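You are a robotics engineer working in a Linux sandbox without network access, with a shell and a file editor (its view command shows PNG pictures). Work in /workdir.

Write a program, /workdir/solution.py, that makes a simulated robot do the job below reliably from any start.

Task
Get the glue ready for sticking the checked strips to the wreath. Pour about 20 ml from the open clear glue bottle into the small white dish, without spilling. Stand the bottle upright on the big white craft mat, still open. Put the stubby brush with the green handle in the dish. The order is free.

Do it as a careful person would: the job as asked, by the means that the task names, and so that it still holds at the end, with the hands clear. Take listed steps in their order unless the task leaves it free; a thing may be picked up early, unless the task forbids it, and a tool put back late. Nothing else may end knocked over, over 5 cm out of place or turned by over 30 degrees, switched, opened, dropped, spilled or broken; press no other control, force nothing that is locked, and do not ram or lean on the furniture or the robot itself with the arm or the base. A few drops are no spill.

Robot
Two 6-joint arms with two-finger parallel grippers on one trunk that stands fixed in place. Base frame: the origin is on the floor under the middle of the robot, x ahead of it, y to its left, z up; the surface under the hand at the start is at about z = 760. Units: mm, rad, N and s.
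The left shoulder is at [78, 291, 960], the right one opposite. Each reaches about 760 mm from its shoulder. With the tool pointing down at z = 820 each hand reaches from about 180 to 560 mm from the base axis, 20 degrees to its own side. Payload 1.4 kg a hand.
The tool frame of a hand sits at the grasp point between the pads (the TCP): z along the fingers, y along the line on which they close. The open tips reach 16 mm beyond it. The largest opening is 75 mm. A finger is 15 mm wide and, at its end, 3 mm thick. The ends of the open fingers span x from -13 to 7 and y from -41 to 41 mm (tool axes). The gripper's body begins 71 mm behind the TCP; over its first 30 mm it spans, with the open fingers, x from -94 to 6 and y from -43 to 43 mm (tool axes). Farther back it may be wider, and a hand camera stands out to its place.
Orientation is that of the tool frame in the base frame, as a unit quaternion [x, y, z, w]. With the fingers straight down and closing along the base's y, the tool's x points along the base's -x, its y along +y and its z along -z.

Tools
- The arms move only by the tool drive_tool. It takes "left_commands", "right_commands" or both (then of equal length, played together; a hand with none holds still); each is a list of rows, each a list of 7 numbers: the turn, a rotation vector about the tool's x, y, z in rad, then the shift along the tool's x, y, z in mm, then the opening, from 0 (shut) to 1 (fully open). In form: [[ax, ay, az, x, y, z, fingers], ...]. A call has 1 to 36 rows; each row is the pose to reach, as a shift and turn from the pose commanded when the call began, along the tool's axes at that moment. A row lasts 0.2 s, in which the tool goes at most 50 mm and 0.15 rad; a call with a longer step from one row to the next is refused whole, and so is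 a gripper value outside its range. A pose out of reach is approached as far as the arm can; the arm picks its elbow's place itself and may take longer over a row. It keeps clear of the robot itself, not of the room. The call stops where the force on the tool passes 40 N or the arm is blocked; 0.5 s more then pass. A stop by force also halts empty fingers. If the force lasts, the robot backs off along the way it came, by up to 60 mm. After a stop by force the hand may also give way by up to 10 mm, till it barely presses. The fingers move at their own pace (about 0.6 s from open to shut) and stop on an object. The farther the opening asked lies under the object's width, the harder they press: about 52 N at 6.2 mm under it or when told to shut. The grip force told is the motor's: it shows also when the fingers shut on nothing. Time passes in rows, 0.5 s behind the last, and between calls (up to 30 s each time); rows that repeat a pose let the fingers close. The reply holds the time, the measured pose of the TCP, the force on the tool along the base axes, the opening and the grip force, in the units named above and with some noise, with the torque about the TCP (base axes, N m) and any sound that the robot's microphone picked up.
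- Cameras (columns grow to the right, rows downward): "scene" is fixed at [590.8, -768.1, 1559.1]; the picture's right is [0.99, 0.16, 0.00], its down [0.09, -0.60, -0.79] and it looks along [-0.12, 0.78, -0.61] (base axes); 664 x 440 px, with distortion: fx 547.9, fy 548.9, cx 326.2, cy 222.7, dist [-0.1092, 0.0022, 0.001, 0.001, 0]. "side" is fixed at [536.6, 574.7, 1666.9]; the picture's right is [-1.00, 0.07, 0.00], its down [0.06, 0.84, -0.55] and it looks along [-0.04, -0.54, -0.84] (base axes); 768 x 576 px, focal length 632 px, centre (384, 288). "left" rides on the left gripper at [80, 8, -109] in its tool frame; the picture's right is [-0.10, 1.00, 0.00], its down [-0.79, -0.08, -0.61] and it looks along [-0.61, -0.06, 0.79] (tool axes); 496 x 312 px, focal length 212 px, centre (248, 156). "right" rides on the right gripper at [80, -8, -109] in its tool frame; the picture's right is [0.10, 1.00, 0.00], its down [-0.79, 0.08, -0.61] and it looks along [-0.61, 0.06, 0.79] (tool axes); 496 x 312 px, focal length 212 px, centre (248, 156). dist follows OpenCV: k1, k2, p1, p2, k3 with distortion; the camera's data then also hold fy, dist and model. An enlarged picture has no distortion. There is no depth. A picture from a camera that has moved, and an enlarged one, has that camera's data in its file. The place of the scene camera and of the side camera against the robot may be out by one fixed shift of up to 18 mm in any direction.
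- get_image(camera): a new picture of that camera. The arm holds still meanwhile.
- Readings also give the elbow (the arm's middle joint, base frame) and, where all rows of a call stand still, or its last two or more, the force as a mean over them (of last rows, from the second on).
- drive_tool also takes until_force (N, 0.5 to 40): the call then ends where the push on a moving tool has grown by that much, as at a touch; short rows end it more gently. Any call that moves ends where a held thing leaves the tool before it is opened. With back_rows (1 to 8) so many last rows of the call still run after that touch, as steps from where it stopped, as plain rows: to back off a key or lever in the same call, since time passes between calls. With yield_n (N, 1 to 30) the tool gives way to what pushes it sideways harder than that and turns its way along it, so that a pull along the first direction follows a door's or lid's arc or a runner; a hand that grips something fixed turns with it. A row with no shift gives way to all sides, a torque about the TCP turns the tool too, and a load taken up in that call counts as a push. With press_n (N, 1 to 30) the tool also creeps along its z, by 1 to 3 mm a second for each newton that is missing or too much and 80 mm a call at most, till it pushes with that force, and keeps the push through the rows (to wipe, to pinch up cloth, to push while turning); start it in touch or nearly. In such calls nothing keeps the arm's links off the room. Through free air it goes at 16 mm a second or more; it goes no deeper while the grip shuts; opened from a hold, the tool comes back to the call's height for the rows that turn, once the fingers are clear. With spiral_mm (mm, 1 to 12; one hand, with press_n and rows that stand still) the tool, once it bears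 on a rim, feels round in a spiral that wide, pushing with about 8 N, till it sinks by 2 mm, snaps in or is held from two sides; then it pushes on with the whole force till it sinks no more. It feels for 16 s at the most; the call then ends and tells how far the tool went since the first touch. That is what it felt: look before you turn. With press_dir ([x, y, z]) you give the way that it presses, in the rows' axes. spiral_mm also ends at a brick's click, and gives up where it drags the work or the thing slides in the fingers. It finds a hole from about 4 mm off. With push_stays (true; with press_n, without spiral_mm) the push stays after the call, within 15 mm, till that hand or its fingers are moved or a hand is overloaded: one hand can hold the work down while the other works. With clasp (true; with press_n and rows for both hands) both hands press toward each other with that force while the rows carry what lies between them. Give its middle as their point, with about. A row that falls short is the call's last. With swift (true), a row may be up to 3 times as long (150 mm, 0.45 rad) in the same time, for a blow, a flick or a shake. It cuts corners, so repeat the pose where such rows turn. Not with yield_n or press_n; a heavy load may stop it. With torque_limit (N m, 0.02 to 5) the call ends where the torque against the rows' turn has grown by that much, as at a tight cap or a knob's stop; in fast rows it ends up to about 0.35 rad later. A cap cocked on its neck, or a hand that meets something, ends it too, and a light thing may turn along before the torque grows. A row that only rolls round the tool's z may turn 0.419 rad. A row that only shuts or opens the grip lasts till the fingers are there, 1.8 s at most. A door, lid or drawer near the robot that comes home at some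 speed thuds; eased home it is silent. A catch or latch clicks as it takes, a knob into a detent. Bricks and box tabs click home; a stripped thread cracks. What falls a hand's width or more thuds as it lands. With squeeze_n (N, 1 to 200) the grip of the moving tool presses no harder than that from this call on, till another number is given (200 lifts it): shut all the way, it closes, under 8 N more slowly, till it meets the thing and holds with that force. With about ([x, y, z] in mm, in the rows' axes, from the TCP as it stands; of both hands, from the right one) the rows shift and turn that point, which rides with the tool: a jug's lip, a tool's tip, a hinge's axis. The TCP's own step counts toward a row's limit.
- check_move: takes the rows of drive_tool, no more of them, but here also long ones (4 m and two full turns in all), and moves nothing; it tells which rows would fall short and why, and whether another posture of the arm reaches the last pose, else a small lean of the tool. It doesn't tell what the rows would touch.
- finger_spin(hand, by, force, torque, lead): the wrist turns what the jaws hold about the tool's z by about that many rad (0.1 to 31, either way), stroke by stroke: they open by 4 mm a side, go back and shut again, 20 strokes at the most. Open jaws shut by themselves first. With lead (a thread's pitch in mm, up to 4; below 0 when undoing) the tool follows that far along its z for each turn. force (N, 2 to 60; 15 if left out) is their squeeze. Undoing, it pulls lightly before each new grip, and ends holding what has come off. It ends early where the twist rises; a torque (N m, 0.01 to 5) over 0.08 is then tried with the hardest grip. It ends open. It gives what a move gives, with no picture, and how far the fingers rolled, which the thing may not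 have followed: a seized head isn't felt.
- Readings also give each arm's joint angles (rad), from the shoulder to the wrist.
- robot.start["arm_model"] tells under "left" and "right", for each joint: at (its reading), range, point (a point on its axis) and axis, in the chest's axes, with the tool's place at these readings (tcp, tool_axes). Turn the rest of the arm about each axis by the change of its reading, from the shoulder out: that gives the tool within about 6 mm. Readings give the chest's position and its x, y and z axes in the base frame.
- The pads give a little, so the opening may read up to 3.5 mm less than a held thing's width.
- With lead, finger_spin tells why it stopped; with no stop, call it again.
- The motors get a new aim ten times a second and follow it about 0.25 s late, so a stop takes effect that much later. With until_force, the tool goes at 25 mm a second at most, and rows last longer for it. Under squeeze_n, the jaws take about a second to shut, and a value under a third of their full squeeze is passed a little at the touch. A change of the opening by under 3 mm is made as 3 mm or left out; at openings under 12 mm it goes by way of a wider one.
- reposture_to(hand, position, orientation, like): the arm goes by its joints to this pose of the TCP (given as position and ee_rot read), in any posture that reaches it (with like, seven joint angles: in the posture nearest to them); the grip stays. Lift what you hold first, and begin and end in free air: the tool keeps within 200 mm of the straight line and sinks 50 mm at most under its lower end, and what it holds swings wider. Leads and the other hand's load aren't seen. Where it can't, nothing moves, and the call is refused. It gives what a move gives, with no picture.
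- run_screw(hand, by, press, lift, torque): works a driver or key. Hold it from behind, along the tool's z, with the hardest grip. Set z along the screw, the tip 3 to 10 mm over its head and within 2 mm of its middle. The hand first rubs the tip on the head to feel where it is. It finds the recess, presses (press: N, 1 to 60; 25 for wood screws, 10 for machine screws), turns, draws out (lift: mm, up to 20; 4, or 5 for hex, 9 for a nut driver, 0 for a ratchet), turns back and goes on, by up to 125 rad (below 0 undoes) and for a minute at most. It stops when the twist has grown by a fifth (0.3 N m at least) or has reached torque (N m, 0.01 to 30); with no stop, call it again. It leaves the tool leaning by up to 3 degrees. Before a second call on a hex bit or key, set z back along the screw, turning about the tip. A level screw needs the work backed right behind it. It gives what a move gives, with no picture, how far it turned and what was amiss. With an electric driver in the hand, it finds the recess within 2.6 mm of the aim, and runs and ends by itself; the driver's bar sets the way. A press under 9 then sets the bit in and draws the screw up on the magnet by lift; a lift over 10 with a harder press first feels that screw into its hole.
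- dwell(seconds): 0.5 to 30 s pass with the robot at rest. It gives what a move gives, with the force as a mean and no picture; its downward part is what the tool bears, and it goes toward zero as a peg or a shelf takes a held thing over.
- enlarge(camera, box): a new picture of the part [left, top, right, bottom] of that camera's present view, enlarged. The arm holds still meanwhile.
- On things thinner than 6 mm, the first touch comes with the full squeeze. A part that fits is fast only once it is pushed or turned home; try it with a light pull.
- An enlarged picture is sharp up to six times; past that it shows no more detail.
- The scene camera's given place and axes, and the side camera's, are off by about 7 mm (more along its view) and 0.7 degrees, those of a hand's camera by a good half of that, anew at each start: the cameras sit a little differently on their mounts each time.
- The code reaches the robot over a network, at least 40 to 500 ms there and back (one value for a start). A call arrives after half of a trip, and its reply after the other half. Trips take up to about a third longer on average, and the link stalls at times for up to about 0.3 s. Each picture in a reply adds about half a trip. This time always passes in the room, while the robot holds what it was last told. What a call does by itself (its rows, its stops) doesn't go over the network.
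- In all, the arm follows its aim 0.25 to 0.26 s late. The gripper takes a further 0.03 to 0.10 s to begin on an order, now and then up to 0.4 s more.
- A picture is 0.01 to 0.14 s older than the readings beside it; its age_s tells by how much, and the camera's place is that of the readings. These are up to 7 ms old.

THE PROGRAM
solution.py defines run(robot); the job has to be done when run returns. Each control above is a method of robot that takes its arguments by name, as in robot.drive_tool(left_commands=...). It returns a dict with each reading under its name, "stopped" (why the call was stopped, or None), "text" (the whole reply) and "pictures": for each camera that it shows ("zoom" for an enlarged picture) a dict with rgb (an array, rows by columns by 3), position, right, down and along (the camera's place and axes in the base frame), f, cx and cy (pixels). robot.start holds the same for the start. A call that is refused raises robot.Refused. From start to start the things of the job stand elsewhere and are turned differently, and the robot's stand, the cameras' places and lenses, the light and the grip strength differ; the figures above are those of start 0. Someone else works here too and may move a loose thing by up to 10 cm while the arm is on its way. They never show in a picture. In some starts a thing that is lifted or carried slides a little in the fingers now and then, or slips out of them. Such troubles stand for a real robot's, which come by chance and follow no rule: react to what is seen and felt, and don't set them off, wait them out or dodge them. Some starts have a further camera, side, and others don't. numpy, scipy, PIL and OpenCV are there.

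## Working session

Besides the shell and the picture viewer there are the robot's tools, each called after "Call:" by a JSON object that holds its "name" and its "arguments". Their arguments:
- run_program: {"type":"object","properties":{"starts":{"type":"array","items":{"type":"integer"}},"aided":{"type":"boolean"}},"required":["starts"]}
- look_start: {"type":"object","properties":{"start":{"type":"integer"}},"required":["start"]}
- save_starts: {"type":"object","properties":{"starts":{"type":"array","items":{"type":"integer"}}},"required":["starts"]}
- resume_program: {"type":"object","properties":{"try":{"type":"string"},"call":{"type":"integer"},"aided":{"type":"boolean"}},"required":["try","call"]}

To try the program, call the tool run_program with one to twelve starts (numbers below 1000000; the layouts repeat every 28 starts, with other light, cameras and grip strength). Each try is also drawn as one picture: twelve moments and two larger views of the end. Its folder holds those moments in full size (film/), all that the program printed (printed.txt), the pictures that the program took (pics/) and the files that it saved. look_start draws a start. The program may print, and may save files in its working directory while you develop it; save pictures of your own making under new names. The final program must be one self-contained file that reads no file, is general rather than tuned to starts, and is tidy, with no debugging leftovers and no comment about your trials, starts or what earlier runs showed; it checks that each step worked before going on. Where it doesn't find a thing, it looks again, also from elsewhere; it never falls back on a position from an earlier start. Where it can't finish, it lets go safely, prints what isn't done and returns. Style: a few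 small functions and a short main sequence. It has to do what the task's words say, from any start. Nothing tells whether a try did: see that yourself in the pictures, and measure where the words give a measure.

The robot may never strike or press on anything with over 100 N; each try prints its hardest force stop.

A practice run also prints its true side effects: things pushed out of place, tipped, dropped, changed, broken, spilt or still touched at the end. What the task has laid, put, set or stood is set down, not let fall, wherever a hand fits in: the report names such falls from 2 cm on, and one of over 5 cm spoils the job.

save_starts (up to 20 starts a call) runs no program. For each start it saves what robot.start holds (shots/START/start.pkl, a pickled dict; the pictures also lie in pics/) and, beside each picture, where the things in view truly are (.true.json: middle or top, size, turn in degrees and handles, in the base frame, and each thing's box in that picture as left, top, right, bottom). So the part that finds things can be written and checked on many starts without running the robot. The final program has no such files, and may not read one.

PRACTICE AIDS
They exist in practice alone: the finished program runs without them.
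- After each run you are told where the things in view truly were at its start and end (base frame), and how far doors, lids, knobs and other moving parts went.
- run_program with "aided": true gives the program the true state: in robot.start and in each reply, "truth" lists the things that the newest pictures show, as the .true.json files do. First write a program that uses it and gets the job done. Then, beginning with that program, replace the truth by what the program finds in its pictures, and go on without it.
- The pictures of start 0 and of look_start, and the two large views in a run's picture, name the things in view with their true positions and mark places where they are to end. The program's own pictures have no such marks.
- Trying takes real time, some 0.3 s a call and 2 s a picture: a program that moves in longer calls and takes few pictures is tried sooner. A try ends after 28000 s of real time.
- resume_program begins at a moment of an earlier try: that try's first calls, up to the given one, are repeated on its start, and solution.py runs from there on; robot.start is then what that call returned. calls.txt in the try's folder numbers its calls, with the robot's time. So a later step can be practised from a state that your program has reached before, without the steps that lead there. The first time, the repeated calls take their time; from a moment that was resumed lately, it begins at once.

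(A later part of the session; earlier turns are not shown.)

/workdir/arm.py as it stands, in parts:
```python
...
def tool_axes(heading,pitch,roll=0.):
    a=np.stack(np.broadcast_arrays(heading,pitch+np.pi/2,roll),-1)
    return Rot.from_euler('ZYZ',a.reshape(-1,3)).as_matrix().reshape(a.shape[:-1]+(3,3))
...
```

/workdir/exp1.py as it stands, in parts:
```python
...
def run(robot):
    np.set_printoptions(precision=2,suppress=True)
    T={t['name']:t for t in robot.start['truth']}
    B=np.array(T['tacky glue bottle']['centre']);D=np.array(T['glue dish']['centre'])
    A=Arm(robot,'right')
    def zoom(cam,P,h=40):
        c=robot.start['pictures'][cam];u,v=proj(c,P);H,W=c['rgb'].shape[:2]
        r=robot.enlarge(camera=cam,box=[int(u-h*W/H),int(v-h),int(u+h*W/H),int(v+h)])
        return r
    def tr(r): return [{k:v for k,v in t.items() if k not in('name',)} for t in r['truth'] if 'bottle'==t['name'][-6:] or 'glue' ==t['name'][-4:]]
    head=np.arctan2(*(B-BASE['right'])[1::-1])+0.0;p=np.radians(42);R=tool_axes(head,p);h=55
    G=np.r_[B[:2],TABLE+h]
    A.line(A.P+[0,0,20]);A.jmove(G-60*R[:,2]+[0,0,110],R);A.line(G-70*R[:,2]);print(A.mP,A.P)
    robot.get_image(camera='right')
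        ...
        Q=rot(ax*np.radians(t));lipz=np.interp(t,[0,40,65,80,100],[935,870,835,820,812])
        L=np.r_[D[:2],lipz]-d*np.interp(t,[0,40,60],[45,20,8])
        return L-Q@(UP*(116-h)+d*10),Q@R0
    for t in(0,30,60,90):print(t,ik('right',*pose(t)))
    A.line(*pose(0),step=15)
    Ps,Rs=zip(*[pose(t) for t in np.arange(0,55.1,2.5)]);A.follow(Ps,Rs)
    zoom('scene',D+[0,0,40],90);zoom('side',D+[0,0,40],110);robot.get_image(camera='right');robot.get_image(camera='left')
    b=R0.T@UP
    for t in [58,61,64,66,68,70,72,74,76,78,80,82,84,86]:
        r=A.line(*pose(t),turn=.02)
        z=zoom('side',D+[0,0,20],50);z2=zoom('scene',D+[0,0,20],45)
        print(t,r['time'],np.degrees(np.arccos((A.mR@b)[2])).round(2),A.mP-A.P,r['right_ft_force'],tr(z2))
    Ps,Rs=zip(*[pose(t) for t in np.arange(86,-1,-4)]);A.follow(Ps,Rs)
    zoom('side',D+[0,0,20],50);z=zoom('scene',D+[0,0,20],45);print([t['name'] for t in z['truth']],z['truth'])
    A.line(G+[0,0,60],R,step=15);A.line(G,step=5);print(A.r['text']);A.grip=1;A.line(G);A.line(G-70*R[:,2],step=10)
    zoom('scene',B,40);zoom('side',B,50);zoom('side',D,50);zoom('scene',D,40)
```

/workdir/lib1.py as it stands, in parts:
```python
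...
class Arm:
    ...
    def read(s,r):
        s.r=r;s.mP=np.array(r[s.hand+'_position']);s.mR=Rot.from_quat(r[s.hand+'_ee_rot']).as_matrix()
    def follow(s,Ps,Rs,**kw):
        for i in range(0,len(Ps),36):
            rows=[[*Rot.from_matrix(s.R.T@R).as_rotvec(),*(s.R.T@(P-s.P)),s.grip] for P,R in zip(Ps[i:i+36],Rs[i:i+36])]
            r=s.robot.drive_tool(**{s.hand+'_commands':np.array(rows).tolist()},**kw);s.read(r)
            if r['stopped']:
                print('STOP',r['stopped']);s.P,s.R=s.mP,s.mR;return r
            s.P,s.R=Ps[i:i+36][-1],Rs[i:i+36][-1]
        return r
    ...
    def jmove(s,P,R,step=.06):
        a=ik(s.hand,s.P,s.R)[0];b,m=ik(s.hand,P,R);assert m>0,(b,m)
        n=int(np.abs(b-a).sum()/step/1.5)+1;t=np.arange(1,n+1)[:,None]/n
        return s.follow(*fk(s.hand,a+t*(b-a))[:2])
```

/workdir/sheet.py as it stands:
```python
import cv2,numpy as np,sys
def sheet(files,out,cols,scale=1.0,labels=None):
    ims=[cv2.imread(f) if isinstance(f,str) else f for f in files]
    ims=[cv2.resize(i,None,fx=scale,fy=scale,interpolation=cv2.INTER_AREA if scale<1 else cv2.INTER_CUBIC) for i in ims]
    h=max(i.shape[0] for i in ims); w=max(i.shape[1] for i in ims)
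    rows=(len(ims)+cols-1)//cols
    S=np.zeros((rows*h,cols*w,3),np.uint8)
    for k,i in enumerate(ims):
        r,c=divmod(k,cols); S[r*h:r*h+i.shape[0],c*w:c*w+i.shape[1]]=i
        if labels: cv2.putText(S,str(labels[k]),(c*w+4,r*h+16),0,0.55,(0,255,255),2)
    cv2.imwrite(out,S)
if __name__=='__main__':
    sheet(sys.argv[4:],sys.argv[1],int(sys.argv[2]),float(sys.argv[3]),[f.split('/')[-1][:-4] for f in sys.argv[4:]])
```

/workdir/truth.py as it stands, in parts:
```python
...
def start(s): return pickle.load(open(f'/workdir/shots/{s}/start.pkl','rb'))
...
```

```bash
cd /workdir; cut -c1-330 runs/005_start0/printed.txt | grep -v '^left'; ls runs/005_start0/pics/*.png | xargs -n1 basename | tr '\n' ' '
```

```text
[ 350.9 -203.3  864.4] [ 349.69 -202.58  861.84]
[ 395.4 -188.5  813.9] [ 399. -186.  815.]
time: 17.5
right_position: [397.0, -187.4, 814.8]
right_ee_rot: [-0.147, 0.902, 0.064, 0.4]
right_ft_force: [-0.3, -0.4, 0.8]
right_mean force: [-1.81, -0.62, 1.36]
right_ft_torque: [0.02, 0.11, 0.04]
right_gripper_width: 44.5
right_grip_force: 17.5
right_joint angles: [0.325, 0.183, 0.0, 2.615, -0.49, 1.576, 0.0]
right_elbow: [124.9, -278.0, 1220.2]
right joints allow a turn about the tool's z of: [2.094, -2.094]
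chest position: [0.0, -0.0, 959.9]
chest axes: [[1.0, 0.0, 0.0], [0.0, 1.0, 0.0], [0.0, 0.0, 1.0]]
[{'centre': [399.0, -185.0, 818.0], 'size': [45.0, 45.0, 116.0], 'yaw': 25.0, 'tilt': 1, 'foot_top_z': [760.0, 877.0]}]
[ 391.1 -189.9  865.5] [ 399. -186.  875.] [{'centre': [392.0, -187.0, 868.0], 'size': [45.0, 45.0, 116.0], 'yaw': 25.0, 'tilt': 2, 'foot_top_z': [809.0, 927.0]}]
0 (array([ 0.83,  0.51,  1.81, -0.01, -0.1 ,  0.09]), np.float64(1.2469760613130925))
30 (array([ 0.96,  0.72,  1.59,  0.21, -0.52, -0.12]), np.float64(1.0190557147398143))
60 (array([ 1.07,  1.01,  1.26,  0.48, -0.93, -0.27]), np.float64(0.6091516131517623))
90 (array([ 1.11,  1.31,  0.9 ,  0.77, -1.31, -0.41]), np.float64(0.22580549123791283))
58 27.0 6.91 [-7.15  3.54 40.04] [-1.4, -2.5, 0.2] [{'centre': [415.0, 73.0, 860.0], 'size': [45.0, 45.0, 116.0], 'yaw': 46.0, 'tilt': 8, 'foot_top_z': [798.0, 922.0]}]
61 28.3 6.91 [-7.14  3.61 41.23] [-0.7, -3.4, -0.7] [{'centre': [415.0, 73.0, 860.0], 'size': [45.0, 45.0, 116.0], 'yaw': 46.0, 'tilt': 8, 'foot_top_z': [798.0, 922.0]}]
64 29.7 6.91 [-7.49  4.66 42.35] [-1.5, -3.4, -0.4] [{'centre': [415.0, 73.0, 860.0], 'size': [45.0, 45.0, 116.0], 'yaw': 46.0, 'tilt': 8, 'foot_top_z': [798.0, 922.0]}]
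66 30.9 6.91 [-7.69  5.21 42.68] [-2.2, -2.9, -0.2] [{'centre': [415.0, 73.0, 860.0], 'size': [45.0, 45.0, 116.0], 'yaw': 46.0, 'tilt': 8, 'foot_top_z': [798.0, 922.0]}]
68 32.0 6.91 [-7.96  5.79 42.58] [-2.0, -2.6, -0.9] [{'centre': [415.0, 73.0, 860.0], 'size': [45.0, 45.0, 116.0], 'yaw': 46.0, 'tilt': 8, 'foot_top_z': [798.0, 922.0]}]
70 33.1 6.91 [-8.11  6.2  42.47] [-2.4, -2.5, -1.0] [{'centre': [415.0, 73.0, 860.0], 'size': [45.0, 45.0, 116.0], 'yaw': 46.0, 'tilt': 8, 'foot_top_z': [798.0, 922.0]}]
72 34.3 6.91 [-8.24  6.64 42.34] [-2.1, -3.3, -0.7] [{'centre': [415.0, 74.0, 860.0], 'size': [45.0, 45.0, 116.0], 'yaw': 46.0, 'tilt': 8, 'foot_top_z': [798.0, 922.0]}]
74 35.4 6.91 [-8.33  6.91 42.2 ] [-0.7, -2.3, 0.1] [{'centre': [415.0, 74.0, 860.0], 'size': [45.0, 45.0, 116.0], 'yaw': 46.0, 'tilt': 8, 'foot_top_z': [798.0, 922.0]}]
76 36.5 6.91 [-8.31  7.21 42.25] [-1.4, -1.5, -1.5] [{'centre': [415.0, 74.0, 860.0], 'size': [45.0, 45.0, 116.0], 'yaw': 46.0, 'tilt': 8, 'foot_top_z': [798.0, 922.0]}]
78 37.6 6.91 [-8.35  7.34 42.1 ] [-2.1, -2.3, -0.4] [{'centre': [415.0, 74.0, 860.0], 'size': [45.0, 45.0, 116.0], 'yaw': 46.0, 'tilt': 8, 'foot_top_z': [798.0, 922.0]}]
80 38.8 6.81 [-8.38  7.5  41.94] [-1.3, -3.6, -1.2] [{'centre': [415.0, 74.0, 860.0], 'size': [45.0, 45.0, 116.0], 'yaw': 46.0, 'tilt': 8, 'foot_top_z': [798.0, 922.0]}]
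82 39.9 6.81 [-8.47  7.49 40.59] [-1.8, -2.8, -0.7] [{'centre': [415.0, 74.0, 860.0], 'size': [45.0, 45.0, 116.0], 'yaw': 46.0, 'tilt': 8, 'foot_top_z': [798.0, 922.0]}]
84 41.1 6.81 [-8.44  7.51 39.23] [-1.9, -3.3, -0.6] [{'centre': [415.0, 74.0, 860.0], 'size': [45.0, 45.0, 116.0], 'yaw': 46.0, 'tilt': 8, 'foot_top_z': [798.0, 922.0]}]
86 42.2 6.81 [-8.39  7.35 37.78] [-1.5, -2.2, 0.4] [{'centre': [415.0, 74.0, 860.0], 'size': [45.0, 45.0, 116.0], 'yaw': 46.0, 'tilt': 8, 'foot_top_z': [798.0, 922.0]}]
['tacky glue bottle', 'glue dish', 'craft mat', 'stubby brush', 'spring clamp', 'fifth clamp jaw', 'spring clamp', 'fourth clamp jaw', 'spring clamp', 'third clamp jaw', 'glue bottle cap', 'near fabric edge', 'spring clamp', 'second clamp jaw', 'thread tangle', 'check fabric'] [{'name': 'tacky glue bottle', 'centre': [422.0, 44.
time: 51.8
right_position: [409.6, 81.8, 851.2]
right_ee_rot: [0.004, 0.71, 0.643, 0.285]
right_ft_force: [-2.1, -2.1, 0.7]
right_ft_torque: [-0.03, 0.04, 0.01]
right_gripper_width: 44.5
right_grip_force: 16.9
right_joint angles: [0.592, 0.955, 0.0, 2.131, -1.503, 1.016, 1.152]
right_elbow: [254.9, -168.8, 1113.1]
right joints allow a turn about the tool's z of: [0.175, -1.222]
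chest position: [0.0, -0.0, 959.9]
chest axes: [[1.0, 0.0, 0.0], [0.0, 1.0, 0.0], [0.0, 0.0, 1.0]]
000_left.png 000_right.png 000_scene.png 000_side.png 006_right.png 009_right.png 010_zoom.png 011_zoom.png 013_right.png 015_right.png 016_zoom.png 017_zoom.png 021_zoom.png 022_zoom.png 023_right.png 024_left.png 026_zoom.png 027_zoom.png 029_zoom.png 030_zoom.png 033_zoom.png 034_zoom.png 036_zoom.png 037_zoom.png 039_zoom.png 040_zoom.png 042_zoom.png 043_zoom.png 045_zoom.png 046_zoom.png 049_zoom.png 050_zoom.png 052_zoom.png 053_zoom.png 055_zoom.png 056_zoom.png 058_zoom.png 059_zoom.png 061_zoom.png 062_zoom.png 065_zoom.png 066_zoom.png 068_zoom.png 069_zoom.png 072_zoom.png 073_zoom.png 079_zoom.png 080_zoom.png 081_zoom.png 082_zoom.png 
```

View /workdir/runs/005_start0/film.png

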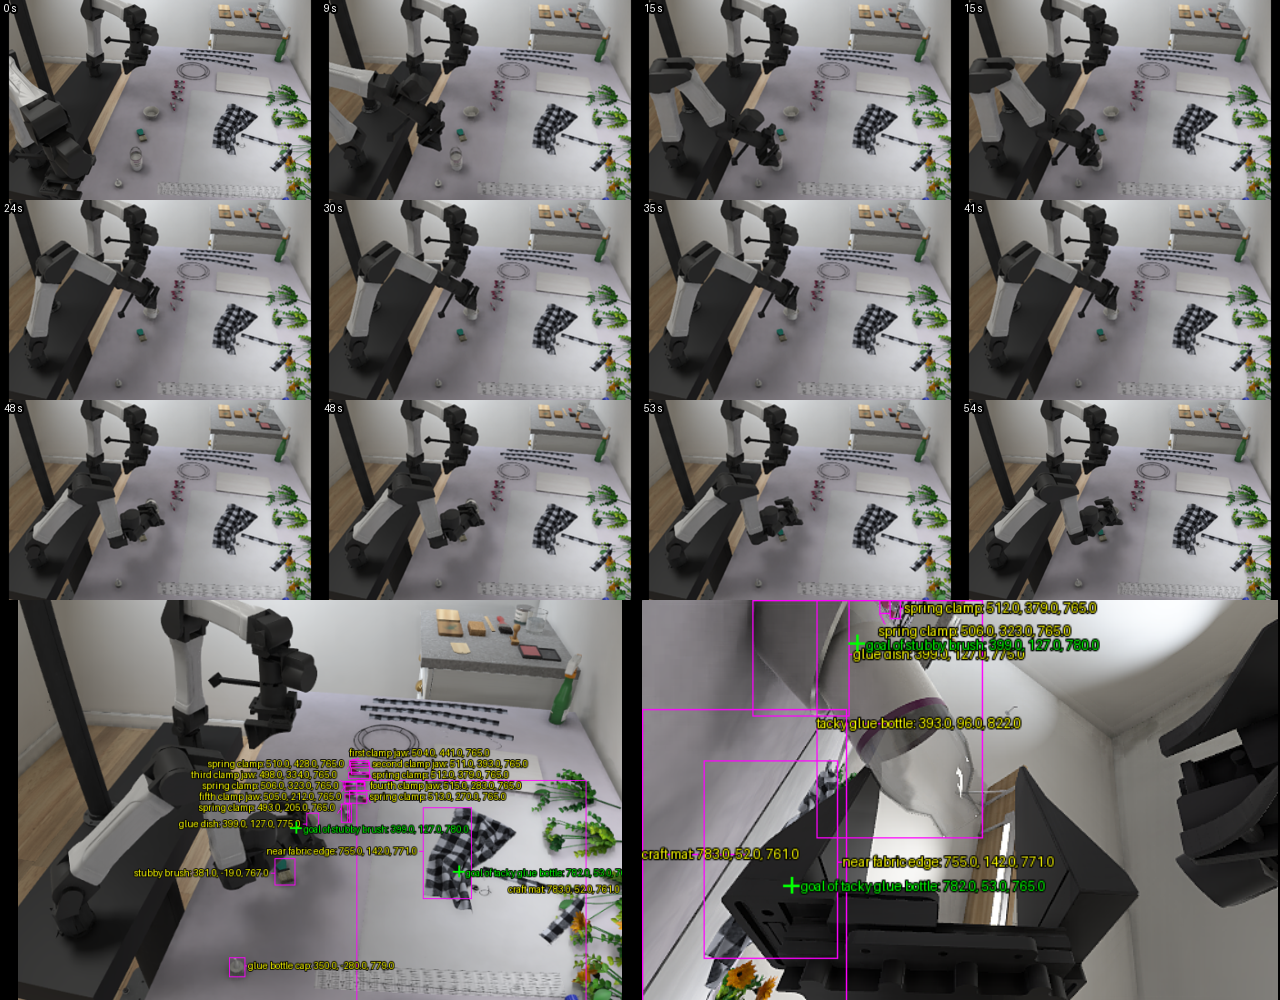

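```bash
cd /workdir; python3 - <<'E'
s=open('lib1.py').read()
s=s.replace("            if r['stopped']:\n","            extra=[l for l in r['text'].split('\\n') if not l.startswith(('left_','right_','chest','time','right joints','left joints'))]\n            if extra: print('EXTRA',extra)\n            if r['stopped'] or np.linalg.norm(s.mP-Ps[i:i+36][-1])>25:\n")
open('lib1.py','w').write(s)
s=open('exp1.py').read()
s=s.replace("    A=Arm(robot,'right')\n","    A=Arm(robot,'right');L=Arm(robot,'left');L.jmove(np.array([380,400,1000.]),tool_axes(np.radians(-70),np.radians(85)))\n")
s=s.replace("c=robot.start['pictures'][cam];u","c=cams[cam];u")
s=s.replace("    def zoom(","    cams=dict(robot.start['pictures']);cams['left']=robot.get_image(camera='left')['pictures']['left']\n    def zoom(")
s=s.replace("z2=zoom('scene',D+[0,0,20],45)\n        print","zoom('left',D+[0,0,20],50);z2=zoom('scene',D+[0,0,20],45)\n        print")
s=s.replace(";print([t['name'] for t in z['truth']],z['truth'])",";print([t['name'] for t in z['truth']]);zoom('left',D+[0,0,20],50)")
s=s.replace("[58,61,64,66,68,70,72,74,76,78,80,82,84,86]","[58,62,66,69,72,74,76,78,80,82,84,86]")
open('exp1.py','w').write(s)
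E
(sed '/^if __name__/,$d' arm.py; cat lib1.py exp1.py) > solution.py
```

```text
(no output)
```

Call:
{"name": "run_program", "arguments": {"starts": [0], "aided": true}}

```text
start 0: the program ran to its end; ended at 69 s after 83 calls; force stops 0; side effects: none; picture: runs/006_start0/film.png
truly, at the start (base frame, mm): tacky glue bottle middle [399.0, -186.0, 818.0], turned 26.0 degrees; glue dish middle [399.0, 126.0, 775.0], turned 29.0 degrees; craft mat middle [783.0, 52.0, 761.0], turned -90.0 degrees; stubby brush middle [381.0, -19.0, 767.0], turned -60.0 degrees; glue bottle cap middle [350.0, -280.0, 779.0], turned -90.0 degrees; spring clamp middle [493.0, 205.0, 765.0], turned -75.0 degrees; fifth clamp jaw middle [505.0, 212.0, 765.0], turned to -0.0 degrees (shut 0.0, open 34.0); spring clamp middle [513.0, 270.0, 765.0], turned -24.0 degrees; fourth clamp jaw middle [515.0, 283.0, 765.0], turned to -0.0 degrees (shut 0.0, open 34.0); spring clamp middle [506.0, 323.0, 765.0], turned 22.0 degrees; third clamp jaw middle [498.0, 334.0, 765.0], turned to -0.0 degrees (shut 0.0, open 34.0); spring clamp middle [512.0, 379.0, 765.0], turned -12.0 degrees; second clamp jaw middle [511.0, 393.0, 765.0], turned to -0.0 degrees (shut 0.0, open 34.0); glue stick middle [573.0, -348.0, 774.0], slid to 0.0 (shut 0.0, open 60.0); spring clamp middle [510.0, 428.0, 765.0], turned 10.0 degrees; first clamp jaw middle [504.0, 441.0, 765.0], turned to -0.0 degrees (shut 0.0, open 34.0)
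truly, at the end (base frame, mm): tacky glue bottle middle [400.0, -186.0, 818.0], turned 25.0 degrees; glue dish middle [394.0, 130.0, 775.0], turned 27.0 degrees; craft mat middle [783.0, 52.0, 761.0], turned -90.0 degrees; stubby brush middle [381.0, -19.0, 767.0], turned -60.0 degrees; glue bottle cap middle [350.0, -280.0, 779.0], turned -90.0 degrees; spring clamp middle [512.0, 379.0, 765.0], turned -12.0 degrees; spring clamp middle [510.0, 428.0, 765.0], turned 10.0 degrees; first clamp jaw middle [504.0, 441.0, 765.0], turned to -0.0 degrees (shut 0.0, open 34.0); second clamp jaw middle [511.0, 393.0, 765.0], turned to -0.0 degrees (shut 0.0, open 34.0); third clamp jaw middle [498.0, 334.0, 765.0], turned to -0.0 degrees (shut 0.0, open 34.0); spring clamp middle [506.0, 323.0, 765.0], turned 22.0 degrees; glue stick middle [573.0, -348.0, 774.0], slid to 0.0 (shut 0.0, open 60.0); fourth clamp jaw middle [515.0, 283.0, 765.0], turned to -0.0 degrees (shut 0.0, open 34.0); spring clamp middle [513.0, 270.0, 765.0], turned -24.0 degrees; spring clamp middle [493.0, 205.0, 765.0], turned -75.0 degrees; fifth clamp jaw middle [505.0, 212.0, 765.0], turned to -0.0 degrees (shut 0.0, open 34.0)
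truly, parts that move: fifth clamp jaw turns from 0 (shut) to 34 (open) degrees: -0 at the start, -0 to -0 on the way, -0 at the end; fourth clamp jaw turns from 0 (shut) to 34 (open) degrees: -0 at the start, -0 to -0 on the way, -0 at the end; third clamp jaw turns from 0 (shut) to 34 (open) degrees: -0 at the start, -0 to -0 on the way, -0 at the end; second clamp jaw turns from 0 (shut) to 34 (open) degrees: -0 at the start, -0 to -0 on the way, -0 at the end; glue stick slides from 0 (shut) to 60 (open) mm: 0 at the start, 0 to 0 on the way, 0 at the end; first clamp jaw turns from 0 (shut) to 34 (open) degrees: -0 at the start, -0 to -0 on the way, -0 at the end
.0, 45.0, 116.0], 'yaw': 29.0, 'tilt': 68, 'foot_top_z': [761.0, 860.0]}]
72 44.2 70.11 [ 0.26 -0.86 -4.96] [-1.5, -5.9, -0.2] [{'centre': [424.0, 61.0, 810.0], 'size': [45.0, 45.0, 116.0], 'yaw': 28.0, 'tilt': 71, 'foot_top_z': [762.0, 858.0]}]
74 45.5 72.19 [ 0.47 -0.39 -4.2 ] [-3.1, -12.0, 1.4] [{'centre': [425.0, 62.0, 811.0], 'size': [45.0, 45.0, 116.0], 'yaw': 27.0, 'tilt': 73, 'foot_top_z': [765.0, 857.0]}]
76 46.7 73.99 [-0.21 -0.79 -4.85] [-1.6, -6.3, 1.2] [{'centre': [424.0, 61.0, 810.0], 'size': [45.0, 45.0, 116.0], 'yaw': 26.0, 'tilt': 74, 'foot_top_z': [766.0, 855.0]}]
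78 47.9 76.17 [ 0.65  0.44 -3.3 ] [-1.6, -6.4, 1.0] [{'centre': [425.0, 62.0, 812.0], 'size': [45.0, 45.0, 116.0], 'yaw': 25.0, 'tilt': 77, 'foot_top_z': [769.0, 855.0]}]
80 49.1 77.96 [ 0.92  1.4  -0.46] [-1.4, -6.9, 1.4] [{'centre': [425.0, 62.0, 815.0], 'size': [45.0, 45.0, 116.0], 'yaw': 24.0, 'tilt': 78, 'foot_top_z': [774.0, 856.0]}]
82 50.4 79.95 [1.63 1.69 1.89] [-1.5, -0.7, -0.5] [{'centre': [424.0, 63.0, 819.0], 'size': [45.0, 45.0, 116.0], 'yaw': 23.0, 'tilt': 80, 'foot_top_z': [780.0, 858.0]}]
84 51.6 81.44 [1.16 2.51 3.13] [-1.2, -3.4, 2.3] [{'centre': [424.0, 64.0, 821.0], 'size': [45.0, 45.0, 116.0], 'yaw': 22.0, 'tilt': 82, 'foot_top_z': [784.0, 859.0]}]
86 52.8 83.56 [1.61 3.05 5.08] [-0.8, -4.7, 2.1] [{'centre': [425.0, 65.0, 825.0], 'size': [45.0, 45.0, 116.0], 'yaw': 21.0, 'tilt': 84, 'foot_top_z': [789.0, 861.0]}]
['tacky glue bottle', 'glue dish', 'craft mat', 'stubby brush', 'spring clamp', 'fifth clamp jaw', 'spring clamp', 'fourth clamp jaw', 'spring clamp', 'spring clamp', 'second clamp jaw', 'first clamp jaw', 'third clamp jaw', 'spring clamp', 'wire wreath ring', 'near fabric edge']
time: 65.6
left_position: [379.0, 399.8, 1001.2]
left_ee_rot: [0.573, 0.818, -0.022, 0.038]
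left_ft_force: [-1.4, -1.3, -0.6]
left_ft_torque: [0.03, 0.02, 0.04]
left_gripper_width: 74.9
left_grip_force: 0.1
left_joint angles: [-0.215, 0.243, 0.0, 1.456, 1.424, 1.485, -1.436]
left_elbow: [141.8, 318.0, 1216.1]
right_position: [397.3, -187.4, 813.7]
right_ee_rot: [-0.149, 0.905, 0.064, 0.393]
right_ft_force: [0.8, 0.7, 1.2]
right_ft_torque: [-0.02, 0.1, -0.02]
right_gripper_width: 44.5
right_grip_force: 16.2
right_joint angles: [0.321, 0.188, 0.0, 2.602, -0.466, 1.569, -0.005]
right_elbow: [126.0, -278.0, 1219.0]
right joints allow a turn about the tool's z of: [2.094, -2.094]
chest position: [0.0, -0.0, 959.9]
chest axes: [[1.0, 0.0, 0.0], [0.0, 1.0, 0.0], [0.0, 0.0, 1.0]]
```

```bash
cd /workdir; R=$(ls -d runs/* | tail -1); cut -c1-330 $R/printed.txt | grep -v '^left'; ls $R/pics/*.png | xargs -n1 basename | tr '\n' ' '
```

```text
[ 351.1 -203.2  865.6] [ 349.69 -202.58  861.84]
[ 394.8 -187.7  813. ] [ 399. -186.  815.]
time: 25.1
right_position: [395.9, -187.2, 813.4]
right_ee_rot: [-0.146, 0.903, 0.063, 0.399]
right_ft_force: [-2.0, -0.9, 1.4]
right_mean force: [-2.32, -1.2, 1.4]
right_ft_torque: [0.04, 0.1, 0.01]
right_gripper_width: 44.5
right_grip_force: 16.8
right_joint angles: [0.326, 0.187, 0.0, 2.618, -0.494, 1.576, 0.002]
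right_elbow: [124.9, -277.9, 1219.2]
right joints allow a turn about the tool's z of: [2.094, -2.094]
chest position: [0.0, -0.0, 959.9]
chest axes: [[1.0, 0.0, 0.0], [0.0, 1.0, 0.0], [0.0, 0.0, 1.0]]
[{'centre': [399.0, -185.0, 818.0], 'size': [45.0, 45.0, 116.0], 'yaw': 25.0, 'tilt': 1, 'foot_top_z': [760.0, 877.0]}]
[ 390.7 -189.   862.5] [ 399. -186.  875.] [{'centre': [393.0, -186.0, 866.0], 'size': [45.0, 45.0, 116.0], 'yaw': 25.0, 'tilt': 2, 'foot_top_z': [807.0, 925.0]}]
0 (array([ 0.83,  0.51,  1.81, -0.01, -0.1 ,  0.09]), np.float64(1.2469760613130925))
30 (array([ 0.96,  0.72,  1.59,  0.21, -0.52, -0.12]), np.float64(1.0190557147398143))
60 (array([ 1.07,  1.01,  1.26,  0.48, -0.93, -0.27]), np.float64(0.6091516131517623))
90 (array([ 1.11,  1.31,  0.9 ,  0.77, -1.31, -0.41]), np.float64(0.22580549123791283))
58 38.2 56.68 [-0.65 -0.26 -4.76] [-1.7, -5.2, 0.1] [{'centre': [422.0, 66.0, 813.0], 'size': [45.0, 45.0, 116.0], 'yaw': 33.0, 'tilt': 57, 'foot_top_z': [756.0, 870.0]}]
62 39.8 60.75 [-0.16 -1.06 -4.69] [-2.4, -7.3, 0.1] [{'centre': [423.0, 65.0, 811.0], 'size': [45.0, 45.0, 116.0], 'yaw': 32.0, 'tilt': 61, 'foot_top_z': [757.0, 866.0]}]
66 41.5 64.31 [-1.09 -0.39 -3.52] [-1.4, -5.0, 0.1] [{'centre': [423.0, 64.0, 811.0], 'size': [45.0, 45.0, 116.0], 'yaw': 30.0, 'tilt': 65, 'foot_top_z': [759.0, 863.0]}]
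69 42.9 67.46 [ 0.96 -1.3  -4.28] [-1.9, -5.9, -0.4] [{'centre': [425.0, 62.0, 811.0], 'size': [45.0, 45.0, 116.0], 'yaw': 29.0, 'tilt': 68, 'foot_top_z': [761.0, 860.0]}]
72 44.2 70.11 [ 0.26 -0.86 -4.96] [-1.5, -5.9, -0.2] [{'centre': [424.0, 61.0, 810.0], 'size': [45.0, 45.0, 116.0], 'yaw': 28.0, 'tilt': 71, 'foot_top_z': [762.0, 858.0]}]
74 45.5 72.19 [ 0.47 -0.39 -4.2 ] [-3.1, -12.0, 1.4] [{'centre': [425.0, 62.0, 811.0], 'size': [45.0, 45.0, 116.0], 'yaw': 27.0, 'tilt': 73, 'foot_top_z': [765.0, 857.0]}]
76 46.7 73.99 [-0.21 -0.79 -4.85] [-1.6, -6.3, 1.2] [{'centre': [424.0, 61.0, 810.0], 'size': [45.0, 45.0, 116.0], 'yaw': 26.0, 'tilt': 74, 'foot_top_z': [766.0, 855.0]}]
78 47.9 76.17 [ 0.65  0.44 -3.3 ] [-1.6, -6.4, 1.0] [{'centre': [425.0, 62.0, 812.0], 'size': [45.0, 45.0, 116.0], 'yaw': 25.0, 'tilt': 77, 'foot_top_z': [769.0, 855.0]}]
80 49.1 77.96 [ 0.92  1.4  -0.46] [-1.4, -6.9, 1.4] [{'centre': [425.0, 62.0, 815.0], 'size': [45.0, 45.0, 116.0], 'yaw': 24.0, 'tilt': 78, 'foot_top_z': [774.0, 856.0]}]
82 50.4 79.95 [1.63 1.69 1.89] [-1.5, -0.7, -0.5] [{'centre': [424.0, 63.0, 819.0], 'size': [45.0, 45.0, 116.0], 'yaw': 23.0, 'tilt': 80, 'foot_top_z': [780.0, 858.0]}]
84 51.6 81.44 [1.16 2.51 3.13] [-1.2, -3.4, 2.3] [{'centre': [424.0, 64.0, 821.0], 'size': [45.0, 45.0, 116.0], 'yaw': 22.0, 'tilt': 82, 'foot_top_z': [784.0, 859.0]}]
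86 52.8 83.56 [1.61 3.05 5.08] [-0.8, -4.7, 2.1] [{'centre': [425.0, 65.0, 825.0], 'size': [45.0, 45.0, 116.0], 'yaw': 21.0, 'tilt': 84, 'foot_top_z': [789.0, 861.0]}]
['tacky glue bottle', 'glue dish', 'craft mat', 'stubby brush', 'spring clamp', 'fifth clamp jaw', 'spring clamp', 'fourth clamp jaw', 'spring clamp', 'spring clamp', 'second clamp jaw', 'first clamp jaw', 'third clamp jaw', 'spring clamp', 'wire wreath ring', 'near fabric edge']
time: 65.6
right_position: [397.3, -187.4, 813.7]
right_ee_rot: [-0.149, 0.905, 0.064, 0.393]
right_ft_force: [0.8, 0.7, 1.2]
right_ft_torque: [-0.02, 0.1, -0.02]
right_gripper_width: 44.5
right_grip_force: 16.2
right_joint angles: [0.321, 0.188, 0.0, 2.602, -0.466, 1.569, -0.005]
right_elbow: [126.0, -278.0, 1219.0]
right joints allow a turn about the tool's z of: [2.094, -2.094]
chest position: [0.0, -0.0, 959.9]
chest axes: [[1.0, 0.0, 0.0], [0.0, 1.0, 0.0], [0.0, 0.0, 1.0]]
000_left.png 000_right.png 000_scene.png 000_side.png 003_left.png 009_right.png 012_right.png 013_zoom.png 014_zoom.png 016_right.png 018_right.png 019_zoom.png 020_zoom.png 025_zoom.png 026_zoom.png 027_right.png 028_left.png 030_zoom.png 031_zoom.png 032_zoom.png 034_zoom.png 035_zoom.png 036_zoom.png 038_zoom.png 039_zoom.png 040_zoom.png 043_zoom.png 044_zoom.png 045_zoom.png 047_zoom.png 048_zoom.png 049_zoom.png 051_zoom.png 052_zoom.png 053_zoom.png 055_zoom.png 056_zoom.png 057_zoom.png 060_zoom.png 061_zoom.png 062_zoom.png 064_zoom.png 065_zoom.png 066_zoom.png 068_zoom.png 069_zoom.png 070_zoom.png 072_zoom.png 073_zoom.png 074_zoom.png 076_zoom.png 077_zoom.png 079_zoom.png 082_zoom.png 083_zoom.png 084_zoom.png 090_zoom.png 091_zoom.png 092_zoom.png 093_zoom.png 
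```

```bash
cd /workdir; python3 - <<'E'
from sheet import *
import glob
fs=sorted(glob.glob('runs/006_start0/pics/*zoom.png'))
i=fs.index('runs/006_start0/pics/030_zoom.png')
for k,n in enumerate('abc'):
    g=fs[i+k:i+36:3]
    sheet(g,f'v/{n}.png',4,[.62,1,.72][k],[f[-12:-9] for f in g])
E
```

```text
(no output)
```

View /workdir/v/a.png

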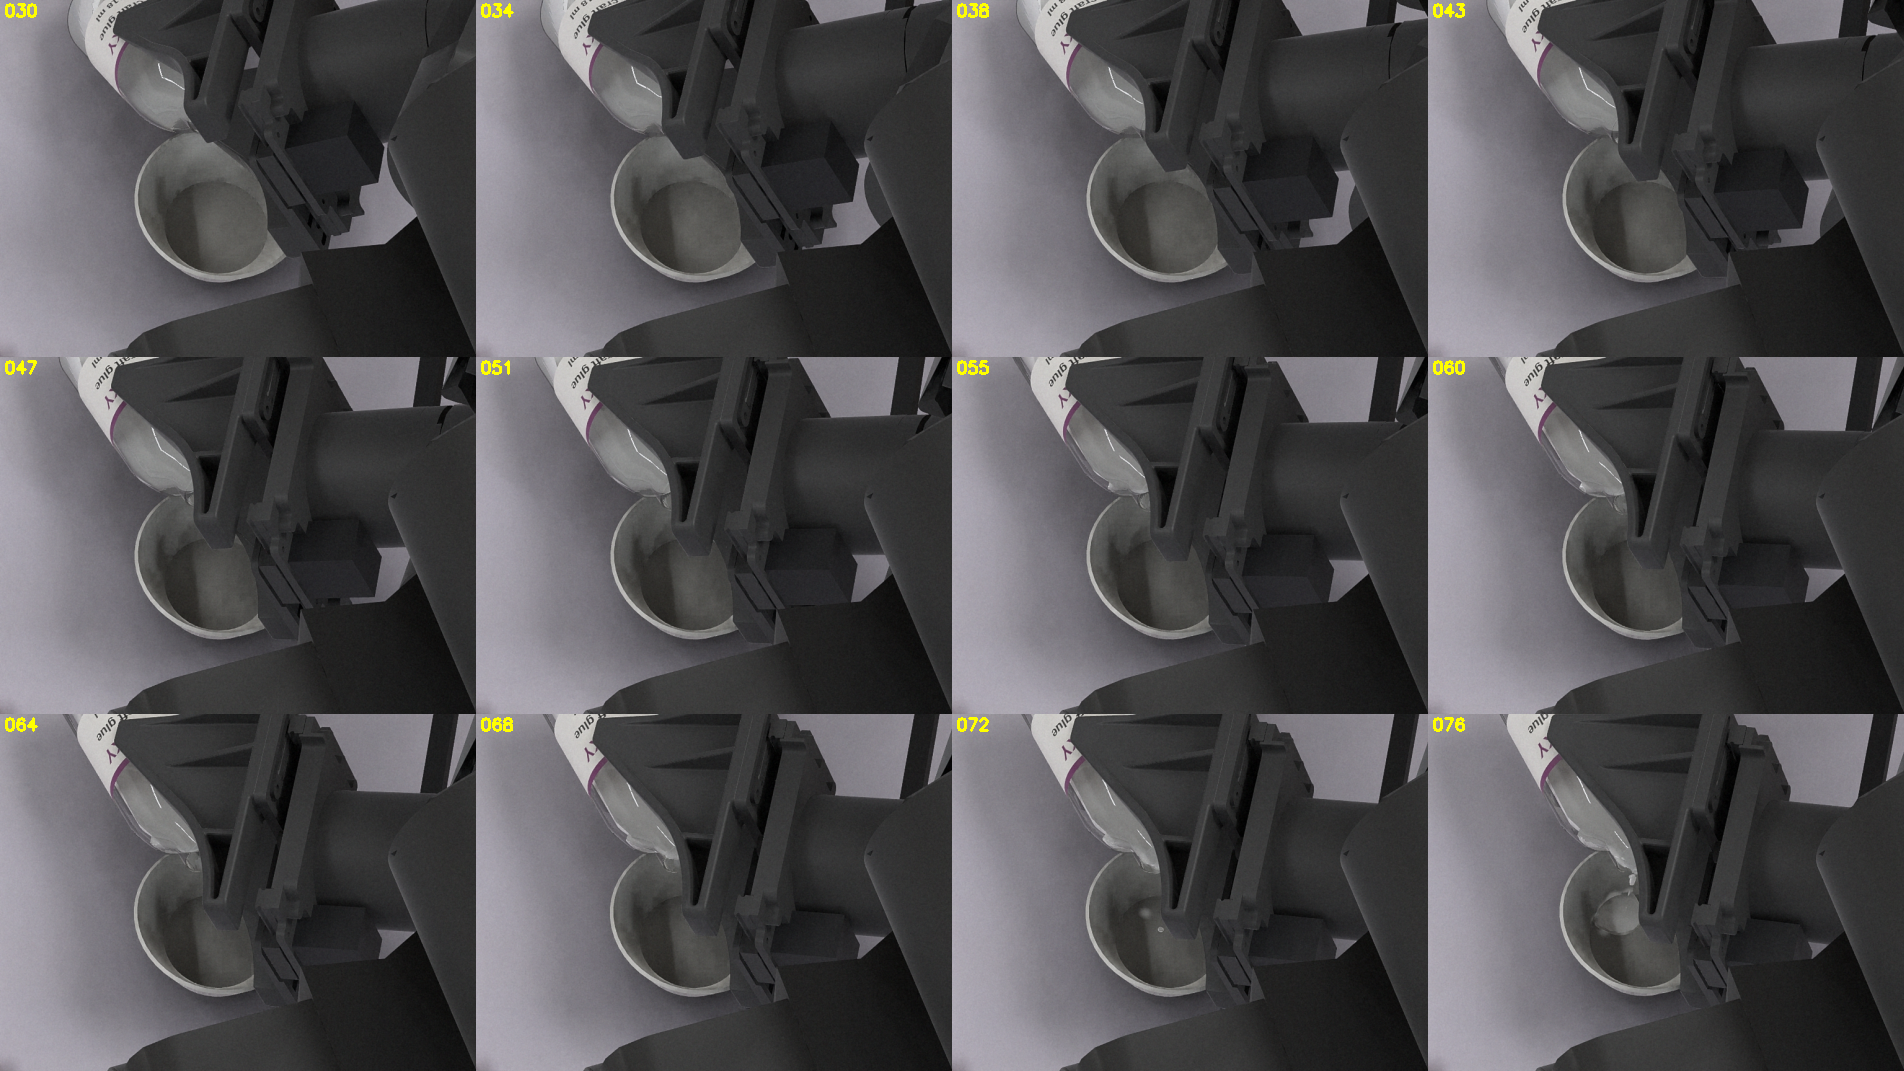

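View /workdir/v/b.png

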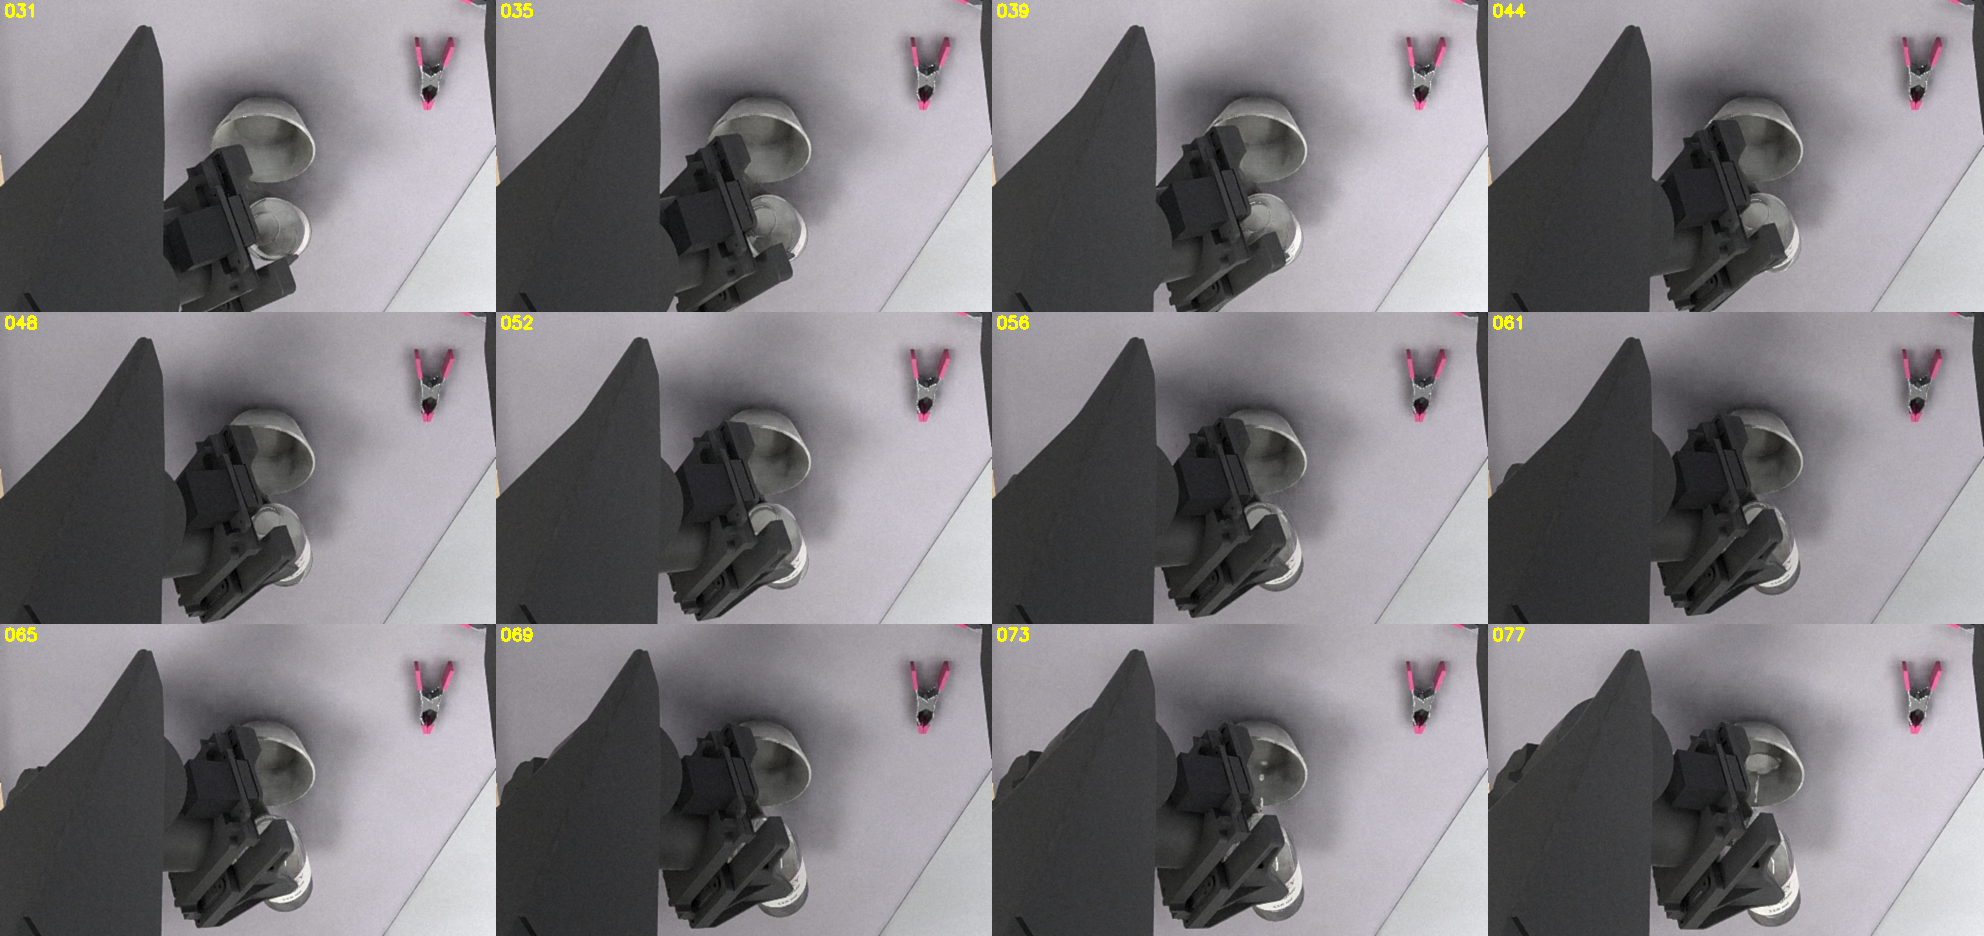

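```bash
cd /workdir; P=runs/006_start0/pics; python3 sheet.py v/a.png 3 0.85 $P/079_zoom.png $P/082_zoom.png $P/083_zoom.png $P/084_zoom.png $P/090_zoom.png $P/091_zoom.png $P/092_zoom.png $P/093_zoom.png $P/014_zoom.png;  python3 sheet.py v/b.png 3 1.3 $P/009_right.png $P/012_right.png $P/016_right.png $P/018_right.png $P/027_right.png $P/003_left.png $P/013_zoom.png $P/025_zoom.png
```

```text
(no output)
```

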